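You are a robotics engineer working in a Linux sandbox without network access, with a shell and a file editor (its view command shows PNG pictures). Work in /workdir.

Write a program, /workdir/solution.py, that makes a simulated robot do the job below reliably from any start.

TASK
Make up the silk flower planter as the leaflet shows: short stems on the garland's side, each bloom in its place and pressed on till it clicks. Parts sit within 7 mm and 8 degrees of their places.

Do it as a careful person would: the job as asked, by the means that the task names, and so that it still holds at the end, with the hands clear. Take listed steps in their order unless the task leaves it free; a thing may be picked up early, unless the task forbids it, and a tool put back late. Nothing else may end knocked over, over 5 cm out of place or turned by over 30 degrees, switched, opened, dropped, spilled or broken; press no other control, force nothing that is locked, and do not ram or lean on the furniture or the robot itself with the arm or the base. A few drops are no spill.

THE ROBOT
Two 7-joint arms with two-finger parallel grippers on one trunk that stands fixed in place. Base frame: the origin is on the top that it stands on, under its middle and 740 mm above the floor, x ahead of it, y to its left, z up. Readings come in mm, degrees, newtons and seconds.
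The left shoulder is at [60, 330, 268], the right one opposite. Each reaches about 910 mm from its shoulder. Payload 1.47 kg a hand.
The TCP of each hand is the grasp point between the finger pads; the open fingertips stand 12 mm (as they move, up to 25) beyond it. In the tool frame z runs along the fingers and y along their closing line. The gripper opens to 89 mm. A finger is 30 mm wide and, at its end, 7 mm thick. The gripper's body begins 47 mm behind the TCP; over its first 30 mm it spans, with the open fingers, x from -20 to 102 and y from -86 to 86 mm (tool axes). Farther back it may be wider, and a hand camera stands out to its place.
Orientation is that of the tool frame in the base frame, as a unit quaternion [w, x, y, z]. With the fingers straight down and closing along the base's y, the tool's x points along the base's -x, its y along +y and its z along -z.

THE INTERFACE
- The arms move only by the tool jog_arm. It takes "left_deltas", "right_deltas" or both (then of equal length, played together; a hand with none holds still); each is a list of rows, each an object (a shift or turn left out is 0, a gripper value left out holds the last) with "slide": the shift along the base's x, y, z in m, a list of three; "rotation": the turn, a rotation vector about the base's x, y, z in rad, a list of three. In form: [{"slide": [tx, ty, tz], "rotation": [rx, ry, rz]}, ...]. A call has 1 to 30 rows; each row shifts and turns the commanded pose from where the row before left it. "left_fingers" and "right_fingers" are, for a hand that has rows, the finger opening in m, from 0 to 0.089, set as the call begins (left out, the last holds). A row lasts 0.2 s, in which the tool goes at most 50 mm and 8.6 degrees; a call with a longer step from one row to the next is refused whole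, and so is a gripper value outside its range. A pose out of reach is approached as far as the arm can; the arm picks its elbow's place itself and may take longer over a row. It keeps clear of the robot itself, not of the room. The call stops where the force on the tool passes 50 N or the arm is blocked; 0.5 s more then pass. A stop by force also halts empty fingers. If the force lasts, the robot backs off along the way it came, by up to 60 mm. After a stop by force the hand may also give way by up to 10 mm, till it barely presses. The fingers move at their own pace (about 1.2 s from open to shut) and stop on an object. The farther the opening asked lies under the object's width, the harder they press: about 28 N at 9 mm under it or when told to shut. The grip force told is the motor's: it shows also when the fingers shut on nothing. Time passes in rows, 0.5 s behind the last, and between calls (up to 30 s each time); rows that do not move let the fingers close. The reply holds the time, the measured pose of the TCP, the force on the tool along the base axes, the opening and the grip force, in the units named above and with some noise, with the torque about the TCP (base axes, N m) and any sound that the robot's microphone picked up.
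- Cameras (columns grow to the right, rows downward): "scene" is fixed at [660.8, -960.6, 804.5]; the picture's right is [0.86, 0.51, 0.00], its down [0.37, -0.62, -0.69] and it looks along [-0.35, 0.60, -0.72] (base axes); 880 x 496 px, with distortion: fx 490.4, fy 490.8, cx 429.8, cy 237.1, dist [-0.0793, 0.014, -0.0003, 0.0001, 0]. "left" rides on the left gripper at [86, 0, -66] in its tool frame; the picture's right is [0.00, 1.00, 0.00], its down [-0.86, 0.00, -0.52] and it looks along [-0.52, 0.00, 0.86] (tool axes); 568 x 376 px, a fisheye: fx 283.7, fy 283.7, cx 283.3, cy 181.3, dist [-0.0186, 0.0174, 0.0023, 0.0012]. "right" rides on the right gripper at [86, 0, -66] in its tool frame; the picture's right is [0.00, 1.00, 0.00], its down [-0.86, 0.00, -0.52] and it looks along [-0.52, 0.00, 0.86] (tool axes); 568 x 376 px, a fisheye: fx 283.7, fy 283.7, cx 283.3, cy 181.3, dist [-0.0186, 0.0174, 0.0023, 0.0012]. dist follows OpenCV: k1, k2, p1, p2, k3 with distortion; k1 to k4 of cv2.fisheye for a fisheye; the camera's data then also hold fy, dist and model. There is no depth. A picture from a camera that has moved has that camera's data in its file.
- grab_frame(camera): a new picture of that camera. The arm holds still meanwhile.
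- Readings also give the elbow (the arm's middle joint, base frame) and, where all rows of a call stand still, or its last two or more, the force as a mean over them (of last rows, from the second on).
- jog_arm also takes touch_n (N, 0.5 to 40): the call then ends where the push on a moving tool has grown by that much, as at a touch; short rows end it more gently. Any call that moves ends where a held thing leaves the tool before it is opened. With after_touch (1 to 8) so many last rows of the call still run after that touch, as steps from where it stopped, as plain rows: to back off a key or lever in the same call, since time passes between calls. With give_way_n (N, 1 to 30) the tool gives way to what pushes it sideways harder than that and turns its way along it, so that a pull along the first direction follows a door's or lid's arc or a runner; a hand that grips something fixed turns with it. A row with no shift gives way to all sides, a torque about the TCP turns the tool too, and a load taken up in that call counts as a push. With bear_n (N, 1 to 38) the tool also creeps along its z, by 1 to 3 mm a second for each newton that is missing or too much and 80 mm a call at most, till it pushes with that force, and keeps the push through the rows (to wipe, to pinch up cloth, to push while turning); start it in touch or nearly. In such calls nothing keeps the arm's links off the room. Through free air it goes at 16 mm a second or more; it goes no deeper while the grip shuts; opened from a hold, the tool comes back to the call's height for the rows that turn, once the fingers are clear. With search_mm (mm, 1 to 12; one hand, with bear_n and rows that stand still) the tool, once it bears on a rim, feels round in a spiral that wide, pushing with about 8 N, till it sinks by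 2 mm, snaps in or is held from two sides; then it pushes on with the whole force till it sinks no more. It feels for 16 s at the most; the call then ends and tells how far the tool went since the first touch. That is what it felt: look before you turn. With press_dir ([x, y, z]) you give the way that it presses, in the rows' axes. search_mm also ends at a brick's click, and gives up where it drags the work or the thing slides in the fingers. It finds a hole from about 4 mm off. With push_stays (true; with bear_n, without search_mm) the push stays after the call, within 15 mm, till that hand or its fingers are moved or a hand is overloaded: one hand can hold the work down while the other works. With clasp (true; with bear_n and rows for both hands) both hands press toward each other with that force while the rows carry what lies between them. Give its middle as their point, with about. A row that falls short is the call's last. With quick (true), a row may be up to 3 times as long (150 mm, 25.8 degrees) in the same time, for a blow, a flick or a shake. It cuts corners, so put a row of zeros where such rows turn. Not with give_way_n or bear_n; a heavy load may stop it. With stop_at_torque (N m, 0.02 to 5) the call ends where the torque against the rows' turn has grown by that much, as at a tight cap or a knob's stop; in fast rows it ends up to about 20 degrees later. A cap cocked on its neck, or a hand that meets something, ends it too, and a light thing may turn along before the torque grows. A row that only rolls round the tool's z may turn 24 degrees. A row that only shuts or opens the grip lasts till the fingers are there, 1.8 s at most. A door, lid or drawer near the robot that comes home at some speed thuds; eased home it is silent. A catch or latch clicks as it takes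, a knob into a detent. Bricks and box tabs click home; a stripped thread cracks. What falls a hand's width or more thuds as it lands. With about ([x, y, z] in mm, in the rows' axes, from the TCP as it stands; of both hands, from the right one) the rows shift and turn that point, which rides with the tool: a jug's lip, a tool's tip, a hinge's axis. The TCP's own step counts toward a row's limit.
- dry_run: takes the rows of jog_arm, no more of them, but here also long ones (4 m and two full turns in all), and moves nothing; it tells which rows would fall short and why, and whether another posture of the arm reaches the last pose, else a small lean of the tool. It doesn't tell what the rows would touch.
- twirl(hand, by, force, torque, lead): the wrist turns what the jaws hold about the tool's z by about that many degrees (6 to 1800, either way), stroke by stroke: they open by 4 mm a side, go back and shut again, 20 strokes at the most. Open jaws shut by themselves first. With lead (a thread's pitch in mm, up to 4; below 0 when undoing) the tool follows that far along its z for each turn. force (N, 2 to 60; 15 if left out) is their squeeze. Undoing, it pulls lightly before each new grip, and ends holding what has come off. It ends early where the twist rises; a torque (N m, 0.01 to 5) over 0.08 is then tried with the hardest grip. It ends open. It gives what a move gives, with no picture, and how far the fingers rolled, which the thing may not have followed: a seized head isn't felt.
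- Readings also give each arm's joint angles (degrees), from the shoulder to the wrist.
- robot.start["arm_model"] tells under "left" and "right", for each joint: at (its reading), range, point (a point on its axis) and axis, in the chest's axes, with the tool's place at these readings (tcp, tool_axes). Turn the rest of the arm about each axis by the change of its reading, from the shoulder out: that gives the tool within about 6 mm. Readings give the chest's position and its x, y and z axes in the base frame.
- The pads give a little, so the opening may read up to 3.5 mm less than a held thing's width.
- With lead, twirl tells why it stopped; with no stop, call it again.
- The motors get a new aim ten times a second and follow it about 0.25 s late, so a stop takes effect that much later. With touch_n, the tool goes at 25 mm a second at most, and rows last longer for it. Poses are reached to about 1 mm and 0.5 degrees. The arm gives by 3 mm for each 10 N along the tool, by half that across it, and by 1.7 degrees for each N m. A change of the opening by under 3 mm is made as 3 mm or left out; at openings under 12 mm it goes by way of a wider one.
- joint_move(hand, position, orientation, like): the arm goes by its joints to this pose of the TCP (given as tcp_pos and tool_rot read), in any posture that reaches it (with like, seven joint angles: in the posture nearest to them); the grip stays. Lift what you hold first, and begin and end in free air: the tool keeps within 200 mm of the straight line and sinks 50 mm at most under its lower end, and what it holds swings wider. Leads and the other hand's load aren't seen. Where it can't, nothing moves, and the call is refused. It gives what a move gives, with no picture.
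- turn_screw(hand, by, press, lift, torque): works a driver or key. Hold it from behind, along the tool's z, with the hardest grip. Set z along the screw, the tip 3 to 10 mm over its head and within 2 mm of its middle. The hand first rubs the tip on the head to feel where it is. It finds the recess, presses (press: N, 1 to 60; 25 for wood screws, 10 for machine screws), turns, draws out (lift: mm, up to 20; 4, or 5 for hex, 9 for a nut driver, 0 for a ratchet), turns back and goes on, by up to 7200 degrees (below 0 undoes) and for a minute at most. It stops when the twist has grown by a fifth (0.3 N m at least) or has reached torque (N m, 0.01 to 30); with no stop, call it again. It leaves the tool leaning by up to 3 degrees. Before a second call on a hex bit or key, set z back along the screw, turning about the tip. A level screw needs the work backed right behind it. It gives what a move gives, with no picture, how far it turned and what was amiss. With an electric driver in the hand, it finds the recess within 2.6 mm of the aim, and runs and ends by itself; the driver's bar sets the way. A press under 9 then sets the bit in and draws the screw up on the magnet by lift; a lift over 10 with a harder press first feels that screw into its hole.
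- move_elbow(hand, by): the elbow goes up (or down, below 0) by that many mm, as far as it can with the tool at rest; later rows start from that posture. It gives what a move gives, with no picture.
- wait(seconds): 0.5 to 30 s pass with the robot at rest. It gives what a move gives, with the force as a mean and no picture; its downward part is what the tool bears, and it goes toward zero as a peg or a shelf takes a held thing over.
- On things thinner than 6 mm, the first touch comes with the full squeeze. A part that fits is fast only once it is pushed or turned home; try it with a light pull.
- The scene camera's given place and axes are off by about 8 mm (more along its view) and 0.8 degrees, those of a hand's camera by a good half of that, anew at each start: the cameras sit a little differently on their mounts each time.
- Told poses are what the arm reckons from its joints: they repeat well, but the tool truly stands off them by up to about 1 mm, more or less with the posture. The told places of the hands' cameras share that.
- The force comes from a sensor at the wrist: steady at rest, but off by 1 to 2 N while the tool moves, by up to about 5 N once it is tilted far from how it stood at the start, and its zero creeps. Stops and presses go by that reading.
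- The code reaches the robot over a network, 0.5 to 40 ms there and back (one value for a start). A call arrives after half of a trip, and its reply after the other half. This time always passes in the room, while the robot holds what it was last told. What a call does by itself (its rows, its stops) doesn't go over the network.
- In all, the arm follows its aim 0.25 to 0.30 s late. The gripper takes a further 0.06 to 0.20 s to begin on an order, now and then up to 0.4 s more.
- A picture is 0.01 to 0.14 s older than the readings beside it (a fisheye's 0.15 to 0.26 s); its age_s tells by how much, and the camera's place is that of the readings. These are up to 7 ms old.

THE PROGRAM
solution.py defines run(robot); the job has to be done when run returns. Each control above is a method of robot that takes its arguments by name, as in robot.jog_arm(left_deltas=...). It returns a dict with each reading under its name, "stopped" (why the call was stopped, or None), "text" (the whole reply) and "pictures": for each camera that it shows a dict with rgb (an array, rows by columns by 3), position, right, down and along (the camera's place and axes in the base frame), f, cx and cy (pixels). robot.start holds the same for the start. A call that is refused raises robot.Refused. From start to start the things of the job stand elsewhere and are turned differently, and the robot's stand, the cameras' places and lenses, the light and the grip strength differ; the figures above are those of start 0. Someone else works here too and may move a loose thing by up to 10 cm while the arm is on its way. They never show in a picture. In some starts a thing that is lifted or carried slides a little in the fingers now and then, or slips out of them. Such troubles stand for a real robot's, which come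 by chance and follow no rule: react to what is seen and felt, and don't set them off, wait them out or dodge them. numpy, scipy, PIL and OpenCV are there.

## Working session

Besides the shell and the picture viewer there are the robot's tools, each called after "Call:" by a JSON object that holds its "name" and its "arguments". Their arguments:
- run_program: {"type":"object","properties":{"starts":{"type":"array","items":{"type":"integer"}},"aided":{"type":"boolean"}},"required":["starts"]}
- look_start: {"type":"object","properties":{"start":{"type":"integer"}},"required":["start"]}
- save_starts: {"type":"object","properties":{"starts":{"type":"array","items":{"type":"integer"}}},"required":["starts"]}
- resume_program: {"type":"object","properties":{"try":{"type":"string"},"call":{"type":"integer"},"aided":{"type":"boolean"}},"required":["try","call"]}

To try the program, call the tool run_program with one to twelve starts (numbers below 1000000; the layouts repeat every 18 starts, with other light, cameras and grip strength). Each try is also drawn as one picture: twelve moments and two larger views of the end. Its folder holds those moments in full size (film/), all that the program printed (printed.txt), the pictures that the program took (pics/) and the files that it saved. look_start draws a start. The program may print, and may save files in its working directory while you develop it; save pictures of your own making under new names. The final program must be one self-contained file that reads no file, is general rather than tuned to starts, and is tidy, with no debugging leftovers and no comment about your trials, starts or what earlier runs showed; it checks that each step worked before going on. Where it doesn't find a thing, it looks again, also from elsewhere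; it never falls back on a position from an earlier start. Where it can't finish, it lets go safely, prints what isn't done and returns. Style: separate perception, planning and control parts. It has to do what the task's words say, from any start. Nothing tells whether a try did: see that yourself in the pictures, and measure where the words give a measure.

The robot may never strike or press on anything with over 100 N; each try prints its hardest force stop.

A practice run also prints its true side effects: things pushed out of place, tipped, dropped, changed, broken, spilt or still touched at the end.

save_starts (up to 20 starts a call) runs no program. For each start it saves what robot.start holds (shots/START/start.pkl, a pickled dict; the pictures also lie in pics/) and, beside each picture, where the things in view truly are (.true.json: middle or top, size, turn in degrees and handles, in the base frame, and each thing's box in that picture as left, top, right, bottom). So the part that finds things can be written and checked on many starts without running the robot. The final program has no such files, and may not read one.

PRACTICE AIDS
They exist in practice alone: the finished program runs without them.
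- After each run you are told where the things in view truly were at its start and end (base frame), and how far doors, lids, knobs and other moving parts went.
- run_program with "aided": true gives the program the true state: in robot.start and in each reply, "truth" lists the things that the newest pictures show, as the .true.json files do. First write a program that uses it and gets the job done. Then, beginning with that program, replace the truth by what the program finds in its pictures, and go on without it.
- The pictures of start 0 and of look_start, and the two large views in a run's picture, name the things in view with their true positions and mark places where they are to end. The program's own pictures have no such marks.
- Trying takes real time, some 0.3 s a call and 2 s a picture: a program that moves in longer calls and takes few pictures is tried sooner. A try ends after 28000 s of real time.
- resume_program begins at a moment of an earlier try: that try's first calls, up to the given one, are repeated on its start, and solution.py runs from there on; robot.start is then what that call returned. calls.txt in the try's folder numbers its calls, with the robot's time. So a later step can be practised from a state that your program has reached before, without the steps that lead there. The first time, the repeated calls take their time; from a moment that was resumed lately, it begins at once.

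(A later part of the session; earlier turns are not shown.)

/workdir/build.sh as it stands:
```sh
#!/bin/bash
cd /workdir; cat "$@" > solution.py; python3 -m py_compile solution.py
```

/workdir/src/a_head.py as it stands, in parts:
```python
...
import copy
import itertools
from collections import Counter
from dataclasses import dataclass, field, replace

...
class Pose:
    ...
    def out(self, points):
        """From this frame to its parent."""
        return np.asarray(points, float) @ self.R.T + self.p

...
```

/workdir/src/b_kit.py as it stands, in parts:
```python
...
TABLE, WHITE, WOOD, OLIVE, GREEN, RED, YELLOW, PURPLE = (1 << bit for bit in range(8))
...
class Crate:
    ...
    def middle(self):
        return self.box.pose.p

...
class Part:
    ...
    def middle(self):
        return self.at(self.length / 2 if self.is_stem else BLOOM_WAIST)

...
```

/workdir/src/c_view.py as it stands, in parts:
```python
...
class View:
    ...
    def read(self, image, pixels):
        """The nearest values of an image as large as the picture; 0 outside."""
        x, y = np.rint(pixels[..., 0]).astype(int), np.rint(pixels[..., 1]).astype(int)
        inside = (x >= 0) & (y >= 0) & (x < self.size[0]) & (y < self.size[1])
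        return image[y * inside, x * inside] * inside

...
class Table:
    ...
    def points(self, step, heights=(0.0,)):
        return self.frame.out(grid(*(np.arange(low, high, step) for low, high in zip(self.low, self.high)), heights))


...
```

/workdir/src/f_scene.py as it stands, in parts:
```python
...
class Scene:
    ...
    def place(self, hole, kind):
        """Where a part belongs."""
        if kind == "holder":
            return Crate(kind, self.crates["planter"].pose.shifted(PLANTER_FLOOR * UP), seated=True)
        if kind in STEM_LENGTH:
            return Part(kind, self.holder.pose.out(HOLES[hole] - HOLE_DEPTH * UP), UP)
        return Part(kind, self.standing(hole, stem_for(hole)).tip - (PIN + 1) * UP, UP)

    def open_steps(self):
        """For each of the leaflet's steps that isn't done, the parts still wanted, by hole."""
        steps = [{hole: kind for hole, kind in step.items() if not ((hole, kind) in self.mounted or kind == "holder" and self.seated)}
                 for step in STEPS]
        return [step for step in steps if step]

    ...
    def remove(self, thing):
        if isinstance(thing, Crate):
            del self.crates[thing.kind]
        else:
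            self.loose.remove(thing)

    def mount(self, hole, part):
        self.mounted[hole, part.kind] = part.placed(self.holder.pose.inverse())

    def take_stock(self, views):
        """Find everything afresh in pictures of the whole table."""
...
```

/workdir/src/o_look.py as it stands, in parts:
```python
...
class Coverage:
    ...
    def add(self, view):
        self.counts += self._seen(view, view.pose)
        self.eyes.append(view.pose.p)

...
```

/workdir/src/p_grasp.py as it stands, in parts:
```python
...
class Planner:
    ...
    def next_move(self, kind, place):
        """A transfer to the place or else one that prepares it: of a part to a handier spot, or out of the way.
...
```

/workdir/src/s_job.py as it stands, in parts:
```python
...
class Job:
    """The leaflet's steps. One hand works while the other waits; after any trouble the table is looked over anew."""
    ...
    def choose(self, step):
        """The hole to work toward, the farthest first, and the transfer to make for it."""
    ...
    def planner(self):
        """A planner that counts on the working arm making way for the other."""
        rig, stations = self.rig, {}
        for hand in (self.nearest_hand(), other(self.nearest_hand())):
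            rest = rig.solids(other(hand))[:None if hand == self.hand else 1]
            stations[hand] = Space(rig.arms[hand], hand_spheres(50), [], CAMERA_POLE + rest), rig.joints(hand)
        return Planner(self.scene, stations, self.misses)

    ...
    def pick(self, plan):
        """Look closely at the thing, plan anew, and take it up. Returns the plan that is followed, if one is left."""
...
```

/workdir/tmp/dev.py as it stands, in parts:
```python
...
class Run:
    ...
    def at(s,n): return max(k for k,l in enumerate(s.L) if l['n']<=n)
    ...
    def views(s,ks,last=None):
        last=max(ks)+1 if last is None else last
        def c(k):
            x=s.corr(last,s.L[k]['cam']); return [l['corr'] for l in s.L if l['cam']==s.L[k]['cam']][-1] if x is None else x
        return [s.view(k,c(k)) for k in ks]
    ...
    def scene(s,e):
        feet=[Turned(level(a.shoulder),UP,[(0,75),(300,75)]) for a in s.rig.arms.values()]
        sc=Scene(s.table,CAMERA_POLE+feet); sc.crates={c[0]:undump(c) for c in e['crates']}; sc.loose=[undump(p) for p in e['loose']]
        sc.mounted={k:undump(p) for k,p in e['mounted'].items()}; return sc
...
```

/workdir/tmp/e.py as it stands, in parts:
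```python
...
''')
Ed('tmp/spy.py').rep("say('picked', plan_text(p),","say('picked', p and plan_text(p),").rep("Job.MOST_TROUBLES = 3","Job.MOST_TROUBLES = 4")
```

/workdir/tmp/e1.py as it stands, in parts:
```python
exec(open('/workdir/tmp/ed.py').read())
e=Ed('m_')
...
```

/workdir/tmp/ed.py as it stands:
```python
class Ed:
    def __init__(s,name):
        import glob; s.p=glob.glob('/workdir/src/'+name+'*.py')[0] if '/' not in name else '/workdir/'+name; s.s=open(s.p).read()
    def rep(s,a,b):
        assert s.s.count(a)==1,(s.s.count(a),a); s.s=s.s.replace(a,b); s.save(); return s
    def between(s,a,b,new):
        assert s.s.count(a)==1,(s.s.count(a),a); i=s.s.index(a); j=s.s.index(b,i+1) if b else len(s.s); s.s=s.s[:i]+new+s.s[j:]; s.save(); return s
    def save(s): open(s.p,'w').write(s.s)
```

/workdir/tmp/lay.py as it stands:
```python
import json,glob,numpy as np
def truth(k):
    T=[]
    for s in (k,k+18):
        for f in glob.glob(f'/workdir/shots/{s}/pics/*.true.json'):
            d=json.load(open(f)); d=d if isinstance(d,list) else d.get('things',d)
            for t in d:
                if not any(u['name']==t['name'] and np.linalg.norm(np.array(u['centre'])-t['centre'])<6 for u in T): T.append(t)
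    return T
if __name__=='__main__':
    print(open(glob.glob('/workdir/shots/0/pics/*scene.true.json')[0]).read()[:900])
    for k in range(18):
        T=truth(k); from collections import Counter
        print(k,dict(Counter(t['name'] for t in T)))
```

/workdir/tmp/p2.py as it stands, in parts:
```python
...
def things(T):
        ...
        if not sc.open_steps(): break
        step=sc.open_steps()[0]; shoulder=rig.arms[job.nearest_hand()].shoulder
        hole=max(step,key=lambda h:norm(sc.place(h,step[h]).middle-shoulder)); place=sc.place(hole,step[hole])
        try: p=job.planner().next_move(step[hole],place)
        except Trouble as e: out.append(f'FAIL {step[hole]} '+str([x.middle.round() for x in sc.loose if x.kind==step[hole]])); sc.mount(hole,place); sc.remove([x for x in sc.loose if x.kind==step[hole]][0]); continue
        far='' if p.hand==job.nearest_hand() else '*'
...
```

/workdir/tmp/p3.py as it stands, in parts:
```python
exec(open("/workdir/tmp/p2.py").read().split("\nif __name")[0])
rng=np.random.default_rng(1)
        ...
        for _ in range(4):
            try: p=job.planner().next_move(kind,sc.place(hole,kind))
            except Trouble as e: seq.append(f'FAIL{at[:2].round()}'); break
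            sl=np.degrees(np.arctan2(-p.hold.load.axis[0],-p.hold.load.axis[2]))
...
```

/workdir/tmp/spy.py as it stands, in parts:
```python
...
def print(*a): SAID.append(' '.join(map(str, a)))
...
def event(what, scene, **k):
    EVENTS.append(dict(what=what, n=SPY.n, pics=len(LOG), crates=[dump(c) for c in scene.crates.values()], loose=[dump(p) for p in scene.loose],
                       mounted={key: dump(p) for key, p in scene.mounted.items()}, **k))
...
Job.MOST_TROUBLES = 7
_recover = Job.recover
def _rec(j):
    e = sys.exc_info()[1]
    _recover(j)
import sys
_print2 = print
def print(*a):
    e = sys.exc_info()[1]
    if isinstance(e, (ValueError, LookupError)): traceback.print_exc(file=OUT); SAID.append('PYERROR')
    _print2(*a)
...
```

```bash
cd /workdir && cat > tmp/e2.py <<'EOF'
exec(open('/workdir/tmp/ed.py').read())
Ed('a_').rep('import itertools\n','import itertools\nimport weakref\n')
E=Ed('tmp/spy.py')
E.rep('''_recover = Job.recover
def _rec(j):
    e = sys.exc_info()[1]
    _recover(j)
''','')
E=Ed('tmp/p2.py')
E.between('''        step=sc.open_steps()[0]''','''        far=''','''        step=sc.open_steps()[0]
        try: hole,p=job.choose(step); place=sc.place(hole,step[hole])
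        except Trouble as e: hole=list(step)[0]; place=sc.place(hole,step[hole]); out.append(f'FAIL {step[hole]} '+str([x.middle.round() for x in sc.loose if x.kind==step[hole]])); sc.mount(hole,place); sc.remove([x for x in sc.loose if x.kind==step[hole]][0]); continue
''')
E=Ed('tmp/p3.py')
E.rep('''            try: p=job.planner().next_move(kind,sc.place(hole,kind))
            except Trouble as e: seq''','''            p=job.planner().next_move(kind,sc.place(hole,kind))
            if p is None: seq''')
EOF
python3 tmp/e2.py; (python3 tmp/p2.py 0 2 4 6 8 10 12 14 16 > tmp/o1.txt 2>&1 &); timeout 570 python3 tmp/p2.py 1 3 5 7 9 11 13 15 17; cat tmp/o1.txt
```

```text
1 h70 l55 l59 l108 s57 s65 s89 r27 w20 r15 y65 p137(17,12,108) y32 38s
3 h48 l35 l54 STAGE-l49 l37 s73 s78 s81 r16 w21 r20 y24 p75 y128(17,13,98) 40s
5 h47 l27 l97 l123(60,54,9) s45 s76 s81 r14 w11 r64 y24 p77 y*91 44s
7 h50 l74 l35 l43 s48 s69 s*100 r47 w22 r19 y24 p78 y*84 30s
9 h60 l36 l75 l39 s84 s90 STAGE-s*48 s61 r16 w18 r21 y66 p59 y22 27s
11 h48 l49 l83 l70 s90 s95 STAGE-s*55 s73 r11 w12 r41 y72 p77 y28 41s
13 h47 l53 l51 STAGE-l*96 l74 s82 s88 s*95 r18 w12 r17 y65 p78 y30 57s
15 h46 l68 l52 l92 s49 s74 s152(94,37,20) r19 w67 r29 y21 p93 y*76 35s
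17 h47 l67 l55 l41 s49 s64 s175(35,30,110) r19 w17 r17 y22 p92 y*76 28s
0 h50 l38 l45 l114(38,69,7) s87 s95 s*91 r19 w17 r18 y22 p103 y*117(17,18,82) 36s
2 h50 l29 l48 STAGE-l201(137,61,4) l66 s53 s70 s102 r17 w19 r17 y25 p79 y141(12,7,122) 36s
4 h48 l46 l50 l52 s61 s61 s87 r18 w19 r16 y23 p78 y*77 24s
6 h77 l35 l66 l54 s49 s120(38,45,38) STAGE-s75 s83 r17 w11 r17 y69 p69 y25 31s
8 h63 l37 l76 l37 s60 s56 s*147(43,48,56) r23 w42 r19 y68 p77 y31 24s
10 h47 l29 l35 l116(44,63,9) s49 s82 s71 r19 w13 r19 y22 p78 y*84 23s
12 h46 l29 l56 l49 s48 s98 STAGE-s36 s72 r14 w16 r15 y21 p79 y*84 33s
14 h49 l40 l74 STAGE-l99 l73 s80 s98 s102 r17 w29 r20 y17 p65 y63 48s
16 h46 l29 l62 STAGE-s48 l30 s71 s55 s73 r16 w17 r16 y22 p80 y*85 23s
```

```bash
cd /workdir && cat > tmp/t2.py <<'EOF'
exec(open("/workdir/tmp/p2.py").read().split("\nif __name")[0])
def jobof(name,what,n):
    global shown
    R=Run(name); e=R.event(what,n); l=R.L[R.at(e['n'])]
    R.fk.start=dict(l['state'],arm_model=R.D['model']); R.fk.Refused=KeyError
    job=Job(R.fk); job.scene=R.scene(e); job.surveyed=True
    return R,e,job
def seq(job,n=4):
    global shown
    keep=shown
    shown=lambda views,points,*a,**k: np.full((1,*points.shape[:-1]),TABLE,np.uint8)
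    sc=job.scene
    for _ in range(n):
        t0=time.time(); step=sc.open_steps()[0]
        try: hole,p=job.choose(step)
        except Trouble as e: print('  FAIL',e,'%.0fs'%(time.time()-t0)); break
        print('  ',p.hand,p.thing.kind,p.thing.middle,'lean %.0f'%p.thing.lean,'->',p.place.middle,'lean %.0f'%p.place.lean,p.mounting,'%.0f+%.0f+%.0f'%(p.hold.cost,p.pick.cost,p.put.cost),'%.0fs'%(time.time()-t0))
        if p.mounting: break
        sc.remove(p.thing); sc.add(p.place)
    shown=keep
if __name__=='__main__':
    R,e,job=jobof('025_start43','plan',600); print([(t.kind,t.middle.round(),round(t.lean)) for t in job.scene.loose], job.scene.open_steps()[0]); seq(job)
    R=Run('025_start40'); e=[e for e in R.E if e['what']=='stock'][1]; e0=R.event('plan',e['n'])
    R,e0,job=jobof('025_start40','plan',e['n']); sc=job.scene; del sc.crates['holder']
    sc.take_stock(R.views(e['views'])); print([(t.kind,t.middle.round(),round(t.lean)) for t in sc.things()]); seq(job)
EOF
python3 tmp/t2.py
```

```text
[('red', array([211., 129.,  37.]), 0), ('white', array([ 67., 228.,  20.]), 60), ('yellow', array([ 79., 159.,  28.]), 0), ('yellow', array([246., 287.,  27.]), 0), ('purple', array([45., 87., 27.]), 0)] {3: 'white', 5: 'red'}
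   right white [ 67.12 228.18  20.14] lean 60 -> [ 172.95 -142.8    20.5 ] lean 52 False 110+46+17 8s
   left white [ 172.95 -142.8    20.5 ] lean 52 -> [334.36 245.92 220.76] lean 0 True 0+22+8 1s
[('holder', array([364., 250.,  79.]), 65), ('leaflet', array([522.,  32., 132.]), 0), ('planter', array([350., 265.,  26.]), 0), ('block', array([533., 433.,  18.]), 0), ('board', array([166.,  67.,   5.]), 0), ('long', array([339., 487.,  14.]), 83), ('long', array([781., 339.,   8.]), 87), ('short', array([605., 311.,  17.]), 77), ('short', array([487., 524.,  16.]), 78), ('short', array([204., 342.,  17.]), 77), ('long', array([711., 433.,  15.]), 82), ('red', array([102., 141.,  28.]), 0), ('red', array([175., 180.,  28.]), 0), ('white', array([ 89., -46.,  26.]), 0), ('yellow', array([168.,  12.,  39.]), 0), ('yellow', array([296.,  24.,  28.]), 0), ('purple', array([238., -37.,  29.]), 0)]
   left holder [363.52 249.77  78.86] lean 65 -> [508.68 700.    31.  ] lean 0 False 13+12+17 6s
   left holder [508.68 700.    31.  ] lean 0 -> [349.74 265.35  39.  ] lean 0 True 26+8+19 1s
```

```bash
cd /workdir && cat tmp/seg.sh; tmp/seg.sh 025_start40 60 125 170; echo; grep -n "TROUBLE\|PLAN\|stock" runs/025_start43/log.txt | cut -c1-190 | sed -n 8,30p; ls runs/025_start40 | head
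```

```text
#!/bin/bash
awk -F'[][ ]+' -v a=$2 -v b=$3 '$2>=a && $2<=b' runs/$1/log.txt | grep -v " stock \|jog 1 .*\] w [0-9.]* [0-9.]*  $" | sed 's/ s c *[0-9]*\]/]/; s/: the force on the tool.*//; s/^\[ *\([0-9]*\) [^]]*\]/\1/' | cut -c1-${4:-170}
65 restudy holder moved [0.2 0.3 0.2] 
70    jog 9 [420.9 154.9  70. ] F [ 0.2 -0.3  0.3] w 76.1 0.0  
73 picked left holder [421.  155.6  31.2] -> [350.2 264.7  39. ] mount True cost 0+2+17 open 76 w 55.9
79 load d [-0.  -0.5  5.3] 0.1 | 
80    joint_move stopped (left hand): the held thing left the tool; the commanded pose is now the measured one []
80 TROUBLE the left arm was stopped on its way: stopped (left hand): the held thing left the tool; the commanded pose is now the measured one ['bring', 'travel', '<genexp

58:[287  429s c 52] PLAN left short [675.8 281.9  16.7] -> [401.3 353.8  87.4] mount True cost 0+13+38 open 26
70:[329  487s c 58] PLAN left short [392.6 521.   16.4] -> [342.1 294.8  87.2] mount True cost 0+12+41 open 26
82:[365  540s c 65] PLAN right short [294.  370.6  16.6] -> [281.9 236.1  87.1] mount True cost 0+19+50 open 26
94:[411  615s c 71] PLAN left red [148.2 -79.1  28.1] -> [393.2 303.8 220.8] mount True cost 0+8+7 open 62
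115:[453  673s c 74] PLAN left white [163.6 223.5  27.3] -> [334.4 245.9 220.8] mount True cost 0+11+7 open 62
120:[468  692s c 75] TROUBLE the fingers closed to 34 mm on the white bloom ['advance', 'pick', 'grip']
121:[507  742s c 90] stock 10 views; unseen [] | holder[338,268,39] leaflet[616,66,132] planter[339,269,26] block[534,435,18] board[166,68,5] red[211,129,37] white[68,228,22] yellow[79,159,2
122:[507  742s c135] TROUBLE no way is found to bring the white bloom to its place ['run', 'run', 'advance', 'next_move']
123:[545  817s c153] stock 10 views; unseen [] | holder[338,268,39] leaflet[616,66,132] planter[339,269,26] block[534,435,18] board[166,68,5] red[211,129,37] white[68,228,21] yellow[246,287,
124:[545  817s c199] TROUBLE no way is found to bring the white bloom to its place ['run', 'run', 'advance', 'next_move']
125:[582  888s c210] stock 10 views; unseen [] | holder[338,268,39] leaflet[616,66,132] planter[339,269,26] block[534,435,18] board[166,68,5] red[211,129,37] white[67,228,20] yellow[79,159,2
126:[582  888s c254] TROUBLE no way is found to bring the white bloom to its place ['run', 'run', 'advance', 'next_move']
127:[618  961s c271] stock 10 views; unseen [] | holder[338,268,39] leaflet[616,66,132] planter[339,269,26] block[534,435,18] board[165,68,5] red[211,128,38] white[68,228,21] yellow[79,158,2
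128:[618  961s c315] TROUBLE no way is found to bring the white bloom to its place ['run', 'run', 'advance', 'next_move']
129:[655 1032s c331] stock 10 views; unseen [] | holder[338,268,39] leaflet[616,67,132] planter[339,269,26] block[534,435,18] board[166,68,5] red[211,129,37] white[68,228,21] yellow[79,159,2
130:[655 1032s c373] TROUBLE no way is found to bring the white bloom to its place ['run', 'run', 'advance', 'next_move']
131:[691 1102s c388] stock 10 views; unseen [] | holder[338,268,39] leaflet[616,66,132] planter[340,269,26] block[534,435,18] board[165,68,5] red[211,128,38] white[65,231,14] yellow[246,287,
132:[691 1102s c418] TROUBLE no way is found to bring the white bloom to its place ['run', 'run', 'advance', 'next_move']
calls.txt
data.pkl
film
film.png
log.txt
pics
printed.txt
solution.py
```

```bash
cd /workdir && python3 tmp/mkres.py 025_start40 80 3 && ./build.sh src/*.py tmp/spy.py tmp/res.py && sed -n 78,83p runs/025_start40/calls.txt | cut -c1-150
```

```text
78 121.9 s wait
79 121.9 s grab_frame
80 123.6 s joint_move
81 125.0 s jog_arm
82 126.0 s wait
83 126.0 s grab_frame
```

Call:
{"name": "resume_program", "arguments": {"try": "025_start40", "call": 80, "aided": true}}

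```text
start 40: the program ran to its end; ended at 310 s after 116 calls; force stops 0; side effects: none; picture: runs/029_start40/film.png
truly, at the start (base frame, mm): garland planter middle [351.0, 265.0, 26.0], turned -133.0 degrees; stem holder middle [422.0, 156.0, 31.0], turned 32.0 degrees; short stem middle [205.0, 343.0, 12.0], turned 63.0 degrees; long stem middle [711.0, 435.0, 11.0], turned -148.0 degrees; short stem middle [606.0, 312.0, 12.0], turned -37.0 degrees; long stem middle [339.0, 489.0, 11.0], turned 54.0 degrees; short stem middle [487.0, 526.0, 12.0], turned 54.0 degrees; long stem middle [784.0, 345.0, 8.0], turned 50.0 degrees; silk bloom middle [169.0, 12.0, 30.0], turned 16.0 degrees; silk bloom middle [175.0, 181.0, 20.0], turned 167.0 degrees; silk bloom middle [238.0, -38.0, 20.0], turned -88.0 degrees; silk bloom middle [90.0, -46.0, 20.0], turned -105.0 degrees; silk bloom middle [297.0, 24.0, 20.0], turned 6.0 degrees; silk bloom middle [102.0, 141.0, 20.0], turned 69.0 degrees; planter leaflet middle [543.0, 13.0, 133.0], turned -134.0 degrees; stem block middle [534.0, 435.0, 18.0], turned -135.0 degrees
truly, at the end (base frame, mm): garland planter middle [352.0, 265.0, 26.0], turned -133.0 degrees; stem holder middle [351.0, 265.0, 39.0], turned 47.0 degrees; short stem middle [205.0, 343.0, 12.0], turned 63.0 degrees; long stem middle [711.0, 435.0, 11.0], turned -148.0 degrees; short stem middle [606.0, 312.0, 12.0], turned -37.0 degrees; long stem middle [339.0, 489.0, 11.0], turned 55.0 degrees; short stem middle [487.0, 526.0, 12.0], turned 54.0 degrees; long stem middle [784.0, 345.0, 8.0], turned 50.0 degrees; silk bloom middle [169.0, 12.0, 30.0], turned 16.0 degrees; silk bloom middle [175.0, 181.0,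 20.0], turned 167.0 degrees; silk bloom middle [238.0, -38.0, 20.0], turned -88.0 degrees; silk bloom middle [90.0, -46.0, 20.0], turned -105.0 degrees; silk bloom middle [297.0, 24.0, 20.0], turned 6.0 degrees; silk bloom middle [102.0, 141.0, 20.0], turned 69.0 degrees
Not done: long, long, long, short, short, short, red, white, red, yellow, purple, yellow
```

```bash
cd /workdir && tmp/seg.sh 029_start40 0 200 190; python3 tmp/mkres.py 025_start43 470 3 && ./build.sh src/*.py tmp/spy.py tmp/res.py; sed -n 466,472p runs/025_start43/calls.txt; tmp/seg.sh 025_start43 453 470
```

```text
42 PLAN left holder [363.4 250.4  79. ] -> [508.7 700.   31. ] mount False cost 13+13+32 open 82.0
56 restudy holder moved [0.2 0.2 0.1] err [-0.4 -0.4  0.1] yaw -0.42 tilt 64.7/65
62    jog 9 [357.4 262.5 104.9] F [ 0.1 -0.2  0. ] w 81.6 0.2  
65 picked left holder [363.6 250.6  79.1] -> [508.7 700.   31. ] mount False cost 25+10+20 open 82.0 w 61.9
70 load d [0. 0. 0.] 0.0 | err [-0.5 -0.6 -0.5] yaw -0.07 tilt 30.7/31
73 PLAN left holder [508.7 700.   31. ] -> [350.1 265.1  39. ] mount True cost 26+6+19 open 76.0
81 restudy holder moved [-5.5 -2.9  0.3] err [-0.9 -0.9  0.3] yaw 0.16 tilt 0.3/0
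86    jog 9 [502.8 697.9  70.9] F [-0.3 -0.3  0.1] w 75.6 0.0  
89 picked left holder [503.1 697.1  31.3] -> [350.1 265.1  39. ] mount True cost 26+2+18 open 76.0 w 55.9
97 load d [ 0.  -0.6  2.7] 0.0 | err [-0.3  0.4  0.1] yaw 0.36 tilt 17.9/18
101 load d [ 0.1  0.  -0. ] 0.0 | err [0.4 0.4 0.2] yaw -0.50 tilt 0.1/0
102    jog 3 [357.9 257.4 144.5] F [-0.1 -0.3 -1.2] w 55.9 27.7  
103    jog 7 [358.2 257.6 131.4] F [-0.2 -0.4 -1.2] w 55.9 27.7  
104    jog 8 [363.2 263.5 131.2] F [-0.5 -0.4 -1.2] w 55.9 27.9 stopped in row 8 (left hand)
106    jog 8 [362.3 253.8 123.2] F [-0.2 -0.1 -1.1] w 55.9 27.6 stopped in row 8 (left hand)
107    jog 3 [350.3 265.8 118.3] F [-0.4 -0.3 -1.3] w 55.9 27.3  
108    jog 8 [351.3 265.5  82.5] F [-0.3 -0.2 -1. ] w 55.9 27.5  
114 garland True -133
116 end; pictures 24
466 690.0 s jog_arm
467 691.1 s jog_arm
468 692.4 s jog_arm
469 695.6 s jog_arm
470 696.6 s wait
471 696.6 s grab_frame
472 698.5 s joint_move
453 PLAN left white [163.6 223.5  27.3] -> [334.4 245.9 220.8] mount True cost 0+11+7 open 62
461 restudy white moved [ 0.1  0.4 -0.5] 
466    jog 9 [160.2 214.6  35.8] F [-0.3  0.1  0.2] w 61.6 0.0  ['heard: thud']
468 TROUBLE the fingers closed to 34 mm on the white bloom ['advance', 'pick', 'grip']
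```

View /workdir/runs/029_start40/film.png

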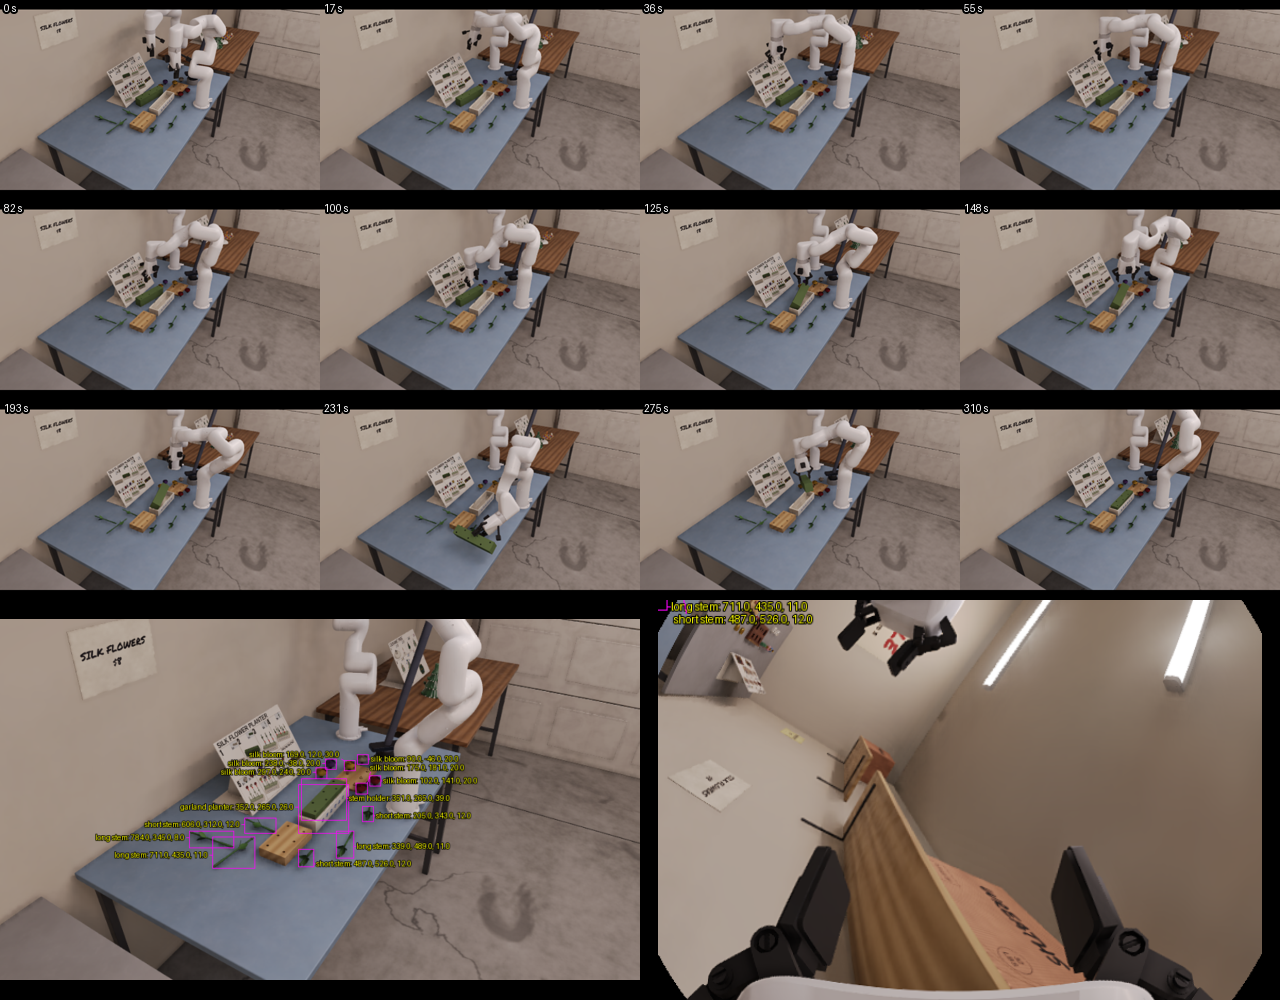

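Call:
{"name": "resume_program", "arguments": {"try": "025_start43", "call": 469, "aided": true}}

```text
start 43: the program ran to its end; ended at 973 s after 206 calls; force stops 0; side effects: none; picture: runs/030_start43/film.png
truly, at the start (base frame, mm): garland planter middle [339.0, 269.0, 26.0], turned -135.0 degrees; stem holder middle [381.0, 45.0, 31.0], turned -132.0 degrees; short stem middle [393.0, 519.0, 12.0], turned -85.0 degrees; long stem middle [466.0, 232.0, 11.0], turned 43.0 degrees; short stem middle [676.0, 281.0, 12.0], turned -69.0 degrees; long stem middle [404.0, 197.0, 11.0], turned 51.0 degrees; short stem middle [293.0, 370.0, 12.0], turned -146.0 degrees; long stem middle [472.0, 569.0, 11.0], turned 59.0 degrees; silk bloom middle [80.0, 158.0, 20.0], turned 125.0 degrees; silk bloom middle [211.0, 128.0, 30.0], turned -156.0 degrees; silk bloom middle [45.0, 86.0, 20.0], turned -74.0 degrees; silk bloom middle [164.0, 223.0, 20.0], turned -49.0 degrees; silk bloom middle [247.0, 287.0, 20.0], turned 76.0 degrees; silk bloom middle [148.0, -79.0, 20.0], turned -141.0 degrees; planter leaflet middle [634.0, 45.0, 133.0], turned -141.0 degrees; stem block middle [534.0, 435.0, 18.0], turned -135.0 degrees
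truly, at the end (base frame, mm): garland planter middle [340.0, 268.0, 26.0], turned -135.0 degrees; stem holder middle [339.0, 269.0, 39.0], turned -135.0 degrees; short stem middle [343.0, 291.0, 87.0], turned -79.0 degrees; long stem middle [274.0, 185.0, 115.0], turned 146.0 degrees; short stem middle [403.0, 350.0, 87.0], turned -76.0 degrees; long stem middle [336.0, 246.0, 115.0], turned 84.0 degrees; short stem middle [286.0, 239.0, 87.0], turned 46.0 degrees; long stem middle [392.0, 302.0, 115.0], turned 178.0 degrees; silk bloom middle [80.0, 158.0, 20.0], turned 125.0 degrees; silk bloom middle [280.0, 182.0, 215.0], turned -135.0 degrees; silk bloom middle [45.0, 86.0, 20.0], turned -74.0 degrees; silk bloom middle [74.0, 228.0, 17.0], turned -61.0 degrees; silk bloom middle [247.0, 287.0, 20.0], turned 76.0 degrees; silk bloom middle [399.0, 303.0, 215.0], turned -58.0 degrees
Trouble: no way is found to bring the white bloom to its place. | Not done: white, yellow, purple, yellow
```

```bash
cd /workdir && grep -v "jog 1 " runs/030_start43/log.txt | cut -c1-330 | head -40
```

```text
[ 41  749s c 18] stock 10 views; unseen [] | holder[338,268,39] leaflet[617,66,132] planter[339,269,26] block[534,435,18] board[166,68,5] red[211,128,38] white[67,230,17] yellow[79,159,27] yellow[246,287,28] purple[45,87,28] long[395,301,115] long[334,244,114] long[275,183,114] short[401,353,87] short[342,294,87] short[280,236,8
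[ 41  749s c 26] PLAN None
[ 41  749s c 27] PLAN left red [211.2 128.3  37.9] -> [276.1 181.8 220.7] mount True cost 0+9+4 open 62
[ 48  782s c 27] restudy red moved [-0.3 -0.4 -1.3] err mid [-0.1 -0.1 -0.3] foot [-0.1 -0.1 -0.3] tip [-0.1 -0.1 -0.3] lean 0.0/0
[ 53  790s c 28]    jog 9 [215.8 119.4  45. ] F [-0.4  0.3  0.3] w 61.6 0.0  
[ 56  796s c 28] picked left red [210.9 127.9  36.7] -> [276.1 181.8 220.7] mount True cost 0+7+4 open 62 w 44.0
[ 63  802s c 28] load dfoot [-0.3 -0.4 -0.2] dang 0.9 | err mid [-0.8  0.1  1. ] foot [-4.1 -4.5  1. ] tip [2.4 4.8 1.1] lean 8.2/9
[ 63  802s c 28] stem 5 err mid [ 3.6 -2.3 -0.3] foot [-0.1 -1.5 -0.3] tip [ 7.2 -3.2 -0.3] lean 1.5/1
[ 67  808s c 29] load dfoot [-0.1 -0.   0.2] dang 0.6 | err mid [-0.8  1.  -0.2] foot [-0.8  0.5 -0.2] tip [-0.7  1.5 -0.2] lean 0.8/1
[ 67  808s c 29] stem 5 err mid [ 3.6 -2.2 -0.5] foot [-0.  -1.3 -0.5] tip [ 7.2 -3.1 -0.5] lean 1.5/1
[ 69  811s c 29]    jog 9 [287.8 176.5 231.5] F [-0.1  0.1  0.5] w 44.0 27.2  
[ 80  822s c 37] PLAN None
[ 80  822s c 37] TROUBLE no way is found to bring the white bloom to its place ['<module>', 'run', 'run', 'advance', 'choose']
[119  877s c 49] stock 10 views; unseen [] | holder[338,268,39] leaflet[617,66,132] planter[339,269,26] block[534,435,18] board[165,67,5] white[67,228,20] yellow[246,287,28] yellow[79,159,27] purple[45,86,28] long[395,301,115] long[334,244,114] long[277,184,114] short[401,353,87] short[342,294,87] short[280,236,87] red[395,301,2
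[119  877s c 57] PLAN right white [ 67.2 228.5  20.4] -> [300.8 -80.3  20.5] mount False cost 100+43+8 open 62
[126  911s c 58] REFUSED joint_move it found no way there; nothing moved [115.   7.   9. 130. -53.  64. -56.] [111.8  -7.   26.7 106.2 -14.   41.3  -8.5]
[126  911s c 58] REFUSED joint_move it found no way there; nothing moved [115.  -0.  16. 118. -34.  53. -32.] [111.8  -7.   26.7 106.2 -14.   41.3  -8.5]
[127  912s c 58] REFUSED joint_move it found no way there; nothing moved [115.  -0.  16. 118. -34.  53. -32.] [108.4  -3.6  26.4 111.9 -23.8  47.2 -20.4]
[127  912s c 58] REFUSED joint_move it found no way there; nothing moved [115.  -2.  18. 115. -29.  50. -26.] [108.4  -3.6  26.4 111.9 -23.8  47.2 -20.4]
[128  916s c 58] REFUSED joint_move it found no way there; nothing moved [115.  -0.  16. 118. -34.  53. -32.] [ 75.1  -3.6  56.9 115.2 -25.7  49.1 -28.6]
[129  920s c 59] REFUSED joint_move it found no way there; nothing moved [ 72.  -7.  54. 122. -31.  57. -51.] [ 39.5 -12.4  87.2 118.7 -18.   48.2 -43. ]
[129  920s c 59] REFUSED joint_move it found no way there; nothing moved [ 56.  -9.  71. 121. -25.  53. -47.] [ 39.5 -12.4  87.2 118.7 -18.   48.2 -43. ]
[129  920s c 59] REFUSED joint_move it found no way there; nothing moved [ 48. -11.  79. 120. -21.  50. -45.] [ 39.5 -12.4  87.2 118.7 -18.   48.2 -43. ]
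[130  921s c 59] REFUSED joint_move it found no way there; nothing moved [ 48. -11.  79. 120. -21.  50. -45.] [ 43.4 -12.5  83.  119.4 -18.7  49.  -44.8]
[131  922s c 59] REFUSED joint_move it found no way there; nothing moved [ 56.  -9.  71. 121. -25.  53. -47.] [ 46.6 -13.2  79.  120.1 -18.5  49.3 -46.8]
[131  922s c 59] REFUSED joint_move it found no way there; nothing moved [ 52. -10.  75. 120. -23.  52. -46.] [ 46.6 -13.2  79.  120.1 -18.5  49.3 -46.8]
[132  923s c 59] REFUSED joint_move it found no way there; nothing moved [ 56.  -9.  71. 121. -25.  53. -47.] [ 44.1 -17.6  79.7 120.4 -13.   49.6 -53.1]
[133  924s c 59] REFUSED joint_move it found no way there; nothing moved [ 72.  -7.  54. 122. -31.  57. -51.] [ 46.7 -18.1  76.5 121.5 -13.4  49.5 -55.3]
[133  924s c 59] REFUSED joint_move it found no way there; nothing moved [ 64.  -8.  62. 121. -28.  55. -49.] [ 46.7 -18.1  76.5 121.5 -13.4  49.5 -55.3]
[133  924s c 59] REFUSED joint_move it found no way there; nothing moved [ 60.  -9.  66. 121. -26.  54. -48.] [ 46.7 -18.1  76.5 121.5 -13.4  49.5 -55.3]
[134  925s c 59] REFUSED joint_move it found no way there; nothing moved [ 79. -14.  44. 122. -27.  63. -66.] [ 43.2 -22.8  78.  121.8  -7.7  49.8 -61.5]
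[134  925s c 59] REFUSED joint_move it found no way there; nothing moved [ 61. -18.  61. 122. -17.  57. -64.] [ 43.2 -22.8  78.  121.8  -7.7  49.8 -61.5]
[134  925s c 59] REFUSED joint_move it found no way there; nothing moved [ 52. -21.  69. 122. -12.  53. -63.] [ 43.2 -22.8  78.  121.8  -7.7  49.8 -61.5]
[135  926s c 59] REFUSED joint_move it found no way there; nothing moved [ 52. -21.  69. 122. -12.  53. -63.] [ 47.6 -22.3  73.7 122.   -9.4  51.2 -62.6]
[136  927s c 59] REFUSED joint_move it found no way there; nothing moved [ 61. -18.  61. 122. -17.  57. -64.] [ 49.2 -23.9  71.1 121.8  -7.5  52.7 -66.5]
[136  927s c 59] REFUSED joint_move it found no way there; nothing moved [ 57. -19.  65. 122. -15.  55. -63.] [ 49.2 -23.9  71.1 121.8  -7.5  52.7 -66.5]
[137  928s c 59] REFUSED joint_move it found no way there; nothing moved [ 61. -18.  61. 122. -17.  57. -64.] [ 50.8 -24.8  69.2 122.   -8.   54.  -68.3]
[138  929s c 59] REFUSED joint_move it found no way there; nothing moved [ 82. -17.  39. 122. -24.  66. -73.] [ 48.6 -29.2  69.1 122.   -2.4  54.9 -74.8]
[138  929s c 59] REFUSED joint_move it found no way there; nothing moved [ 65. -23.  54. 122. -13.  60. -74.] [ 48.6 -29.2  69.1 122.   -2.4  54.9 -74.8]
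[138  929s c 59] REFUSED joint_move it found no way there; nothing moved [ 57. -26.  62. 122.  -8.  58. -74.] [ 48.6 -29.2  69.1 122.   -2.4  54.9 -74.8]
```

```bash
cd /workdir && grep -v "jog 1 " runs/030_start43/log.txt | cut -c1-230 | awk '/REFUSED/{n++; next} {if(n) print "   ("n" refused)"; n=0; print}' | sed -n 15,60p; cat src/m_world.py src/l_body.py | cut -c1-170
```

```text
[119  877s c 57] PLAN right white [ 67.2 228.5  20.4] -> [300.8 -80.3  20.5] mount False cost 100+43+8 open 62
   (34 refused)
[144  935s c 59] TROUBLE the right arm finds no free way ['study', 'inspect', 'look_at', 'go_to_any', 'travel']
[160  958s c 61] restudy white moved [-2.6 -1.1 -1.4] err mid [-3.4 -1.1 -1.6] foot [ 21.1 -15.7   0.9] tip [-27.9  13.6  -4.1] lean 58.8/50
[169  967s c 62] restudy white moved [ 1.5 -1.1  0.2] err mid [-2.1 -1.8 -1.7] foot [ 22.  -15.5   0.1] tip [-26.2  11.8  -3.4] lean 56.3/50
[169  967s c 63] picked None w 25.7
[172  973s c 63] end; pictures 32
class Unexplored:
    """All that might stand on the table before it has been looked at. Nothing tall stands at the arms' feet."""

    def __init__(self, table, feet):
        self.table, self.feet = table, level(feet)
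        self.bounds = np.array([-2000, -2000, 0]), np.array([2000, 2000, 275])

    def distance(self, points):
        top = np.interp(cdist(level(points), self.feet).min(1), (170, 260), (150, 275))
        return np.where(self.table.holds(points, -40), points[:, 2] - top, FAR)


TABLE_TOP = Box(Pose(), (-2000, -2000, -300), (2000, 2000, 0))
CAMERA_POLE = [Turned((-12, 0, 0), UP, [(0, 52), (105, 52), (150, 30), (640, 30), (650, 100), (950, 100)]),
               Box(Pose(), (-115, -28, 85), (48, 28, 115))]
POLE_SPHERES = np.vstack([beads((-12, 0, 10, 62), (-12, 0, 100, 58)), beads((-12, 0, 140, 36), (-12, 0, 650, 36)),
                          beads((-100, 0, 100, 32), (25, 0, 100, 32))])
# Where the controller lets no gripper go: round the arms' feet and the foot of the camera's pole.
KEEP_OUT = [Balls(np.vstack([beads((77, y, 53, 73), (77, y, 74, 73)), beads((55, y, 56, 73), (55, y, 200, 73), spacing=0.4)]))
            for y in (-330, 330)] + [Balls(np.array([(-12, 0, 35, 68)]))]
GRIPPER_RIM = np.flatnonzero(np.abs(hand_spheres(0)[:, 3] - 4) > 3)


def carried(spheres, R, t):
    """Centres of these spheres for each of many turns and shifts."""
    return spheres[:, :3] @ R.transpose(0, 2, 1) + t[:, None]


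class Arm(Kinematics):
    """An arm's joints together with its shape. It doesn't lean far back, nor straighten its elbow or wrist."""
    LEAST = (-180, -72, -180, 33, -180, 6, -180)

    def __init__(self, hand, model, chest):
        super().__init__(model, chest)
        side = 1 if hand == "right" else -1
        self.hand, self.low = hand, np.maximum(self.low, self.LEAST)
        self.shape = [spheres * [1, side, 1, 1] + [*self.shoulder, 0] for spheres in LINK_SPHERES]
        self.link_of = np.concatenate([[k] * len(spheres) for k, spheres in enumerate(self.shape)])
        self.link_radii = np.concatenate([spheres[:, 3] for spheres in self.shape])
        self.flange = np.array([[*(level(self.shoulder) + 45 * heading(yaw)), 28] for yaw in range(0, 360, 30)])

    def link_centres(self, R, t):
        return np.concatenate([carried(spheres, R[:, k], t[:, k]) for k, spheres in enumerate(self.shape)], 1)

    def solids(self, q, tool_spheres, berth=0.0):
        """The arm at rest as an obstacle, from its foot out; beyond the shoulder it is thicker by the berth."""
        centres = self.link_centres(*self.links(q))[0]
        links = np.column_stack([centres, self.link_radii + berth * np.minimum(self.link_of / 2, 1)])
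        tool = placed_spheres(tool_spheres, self.pose(q)) + [0, 0, 0, berth]
        return [Balls(links[self.link_of < 2]), Balls(links[(self.link_of >= 2) & (self.link_of < 5)]),
                Balls(links[self.link_of >= 5]), Balls(tool)]


class Space:
    """Where one arm may go, with its gripper and load as given, among the solids of the room and the robot."""
    LINK_GAP, ROBOT_GAP, SELF_GAP, JOINT_GAP = 22.0, 22.0, 6.0, 7.0

    def __init__(self, arm, tool_spheres, room, robot):
        self.arm, self.tool_spheres, self.room, self.robot = arm, tool_spheres, room, robot

    def among(self, room):
        return Space(self.arm, self.tool_spheres, room, self.robot)

    def opened(self, opening):
        return Space(self.arm, hand_spheres(opening), self.room, self.robot)

    def tool_gap(self, p, R):
        """The gap between the room and the gripper with its load, for many poses."""
        return clearance(self.room, carried(self.tool_spheres, R, p), self.tool_spheres[:, 3]).min(1)

    def arm_slack(self, q):
        """What is left of the safety gaps that concern the links and the robot itself."""
        arm = self.arm
        R, t = arm.links(q)
        p, tool_R = arm.tool_poses(R, t)
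        links, radii = arm.link_centres(R, t), arm.link_radii
        moving = arm.link_of >= 2
        bulky, rim = self.tool_spheres[self.tool_spheres[:, 3] > 7.5], self.tool_spheres[GRIPPER_RIM]
        tool = carried(bulky, tool_R, p)
        slack = [clearance(self.room, links[:, moving], radii[moving]).min(1) - self.LINK_GAP,
                 clearance(self.robot, links[:, moving], radii[moving]).min(1) - self.ROBOT_GAP,
                 clearance(self.robot, tool, bulky[:, 3]).min(1) - self.ROBOT_GAP + 10,
                 clearance(KEEP_OUT, carried(rim, tool_R, p), rim[:, 3]).min(1) - 4,
                 3 * (arm.room(q) - self.JOINT_GAP)]
        for near, far, far_radii, gap in (
                (arm.link_of <= 3, tool, bulky[:, 3], self.ROBOT_GAP),
                (arm.link_of == 4, tool, bulky[:, 3], self.SELF_GAP),
                (arm.link_of == 5, tool[:, bulky[:, 2] > -140], bulky[bulky[:, 2] > -140, 3], self.SELF_GAP),
                (arm.link_of <= 2, links[:, arm.link_of >= 5], radii[arm.link_of >= 5], self.SELF_GAP + 8),
                (arm.link_of <= 1, links[:, arm.link_of == 4], radii[arm.link_of == 4], self.SELF_GAP + 8)):
            a = links[:, near]
            square = (a * a).sum(-1)[:, :, None] + (far * far).sum(-1)[:, None] - 2 * a @ far.transpose(0, 2, 1)
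            slack.append((np.sqrt(np.maximum(square, 0)) - radii[near, None] - far_radii).min((1, 2)) - gap)
        return np.min(slack, 0)

    def slack(self, q, gap):
        """Above 0 where the postures are free, with this gap round the gripper."""
        q = np.atleast_2d(q)
        return np.minimum(self.arm_slack(q), self.tool_gap(*self.arm.tool_poses(*self.arm.links(q))) - gap)


def mirrored(spheres, signs):
    return np.vstack([spheres, spheres * [*signs, 1]])


# The right arm's foot and first six links, from the shoulder, with all joints at 0. The left is its mirror image.
LINK_SPHERES = [
    beads((0, 0, -250, 52), (0, 0, -130, 50)),
    beads((0, 0, -90, 50), (0, 0, 0, 52)),
    beads((0, 82, 0, 54), (0, 78, 85, 48), (0, 0, 110, 50), (0, 0, 170, 47)),
    beads((0, 0, 205, 47), (52, 0, 293, 52)),
    beads((52, -82, 293, 52), (-20, -75, 355, 46), (-25, 0, 385, 46), (-25, 0, 440, 44)),
    beads((-25, 0, 470, 43), (-25, -50, 530, 38), (-25, -58, 635, 42)),
    beads((-25, 12, 635, 44), (-101, 0, 630, 44), (-101, 0, 700, 41)),
]
BACK_OF_HAND = np.vstack([
    beads((0, 0, -175, 40), (0, 0, -150, 39)),
    mirrored(beads((0, 16, -125, 37), (2, 22, -95, 31), (4, 28, -70, 26)), (1, -1, 1)),
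    beads((4, -40, -59, 13), (4, 40, -59, 13), spacing=1.6),
    mirrored(beads((-10, -40, -56, 11), (-10, 40, -56, 11), spacing=1.3) - [4, 0, 0, 0], (-1, 1, 1)) + [4, 0, 0, 0],
    mirrored(beads((-45, 7, -110, 17), (-45, 7, -92, 17), spacing=1.2), (1, -1, 1)),
    beads((42, 0, -118, 9), (76, 0, -94, 9), spacing=1.6),
    [(91, 0, -81, 20), (0, -44, -166, 12), (0, 44, -166, 12)],
])
FINGER_HALF_WIDTH = 15.5


def fingertip(opening):
    """How far the fingertips stand beyond the TCP."""
    return np.sqrt(55.0 ** 2 - (opening / 2 - 9) ** 2) - 30


def hand_spheres(opening):
    """The gripper at this opening as spheres in the tool frame."""
    y, tip = opening / 2, fingertip(opening)
    pad = [(x, y + 3.3, tip - z, 3.5) for x in np.linspace(-12.3, 12.3, 5) for z in np.linspace(3.3, 36, 6)]
    crank = np.interp(opening, (0, 44, 89), (44, 62, 78)), np.interp(opening, (0, 8, 44, 89), (-43, -45, -51, -70))
    finger = np.vstack([
        pad,
        [(x, y + thick, tip - 0.3, 0.3) for x in (0.3 - FINGER_HALF_WIDTH, FINGER_HALF_WIDTH - 0.3) for thick in (0.3, 6.2)],
        beads((0, y + 6, tip - 15, 8), (0, y + 6, tip - 36, 8), spacing=1.3),
        mirrored(beads((7, y + 11, tip - 45, 8), (7, 20, -75, 8), spacing=2.0)[:3], (-1, 1, 1)),
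        beads((0, y + 19, tip - 53, 8), (0, *crank, 8), (0, 46, crank[1] - 14, 8), spacing=9),
        [(0, (y + 19 + crank[0]) / 2, (tip - 53 + crank[1]) / 2, 8)],
    ])
    return np.vstack([BACK_OF_HAND, mirrored(finger, (1, -1, 1))])
```

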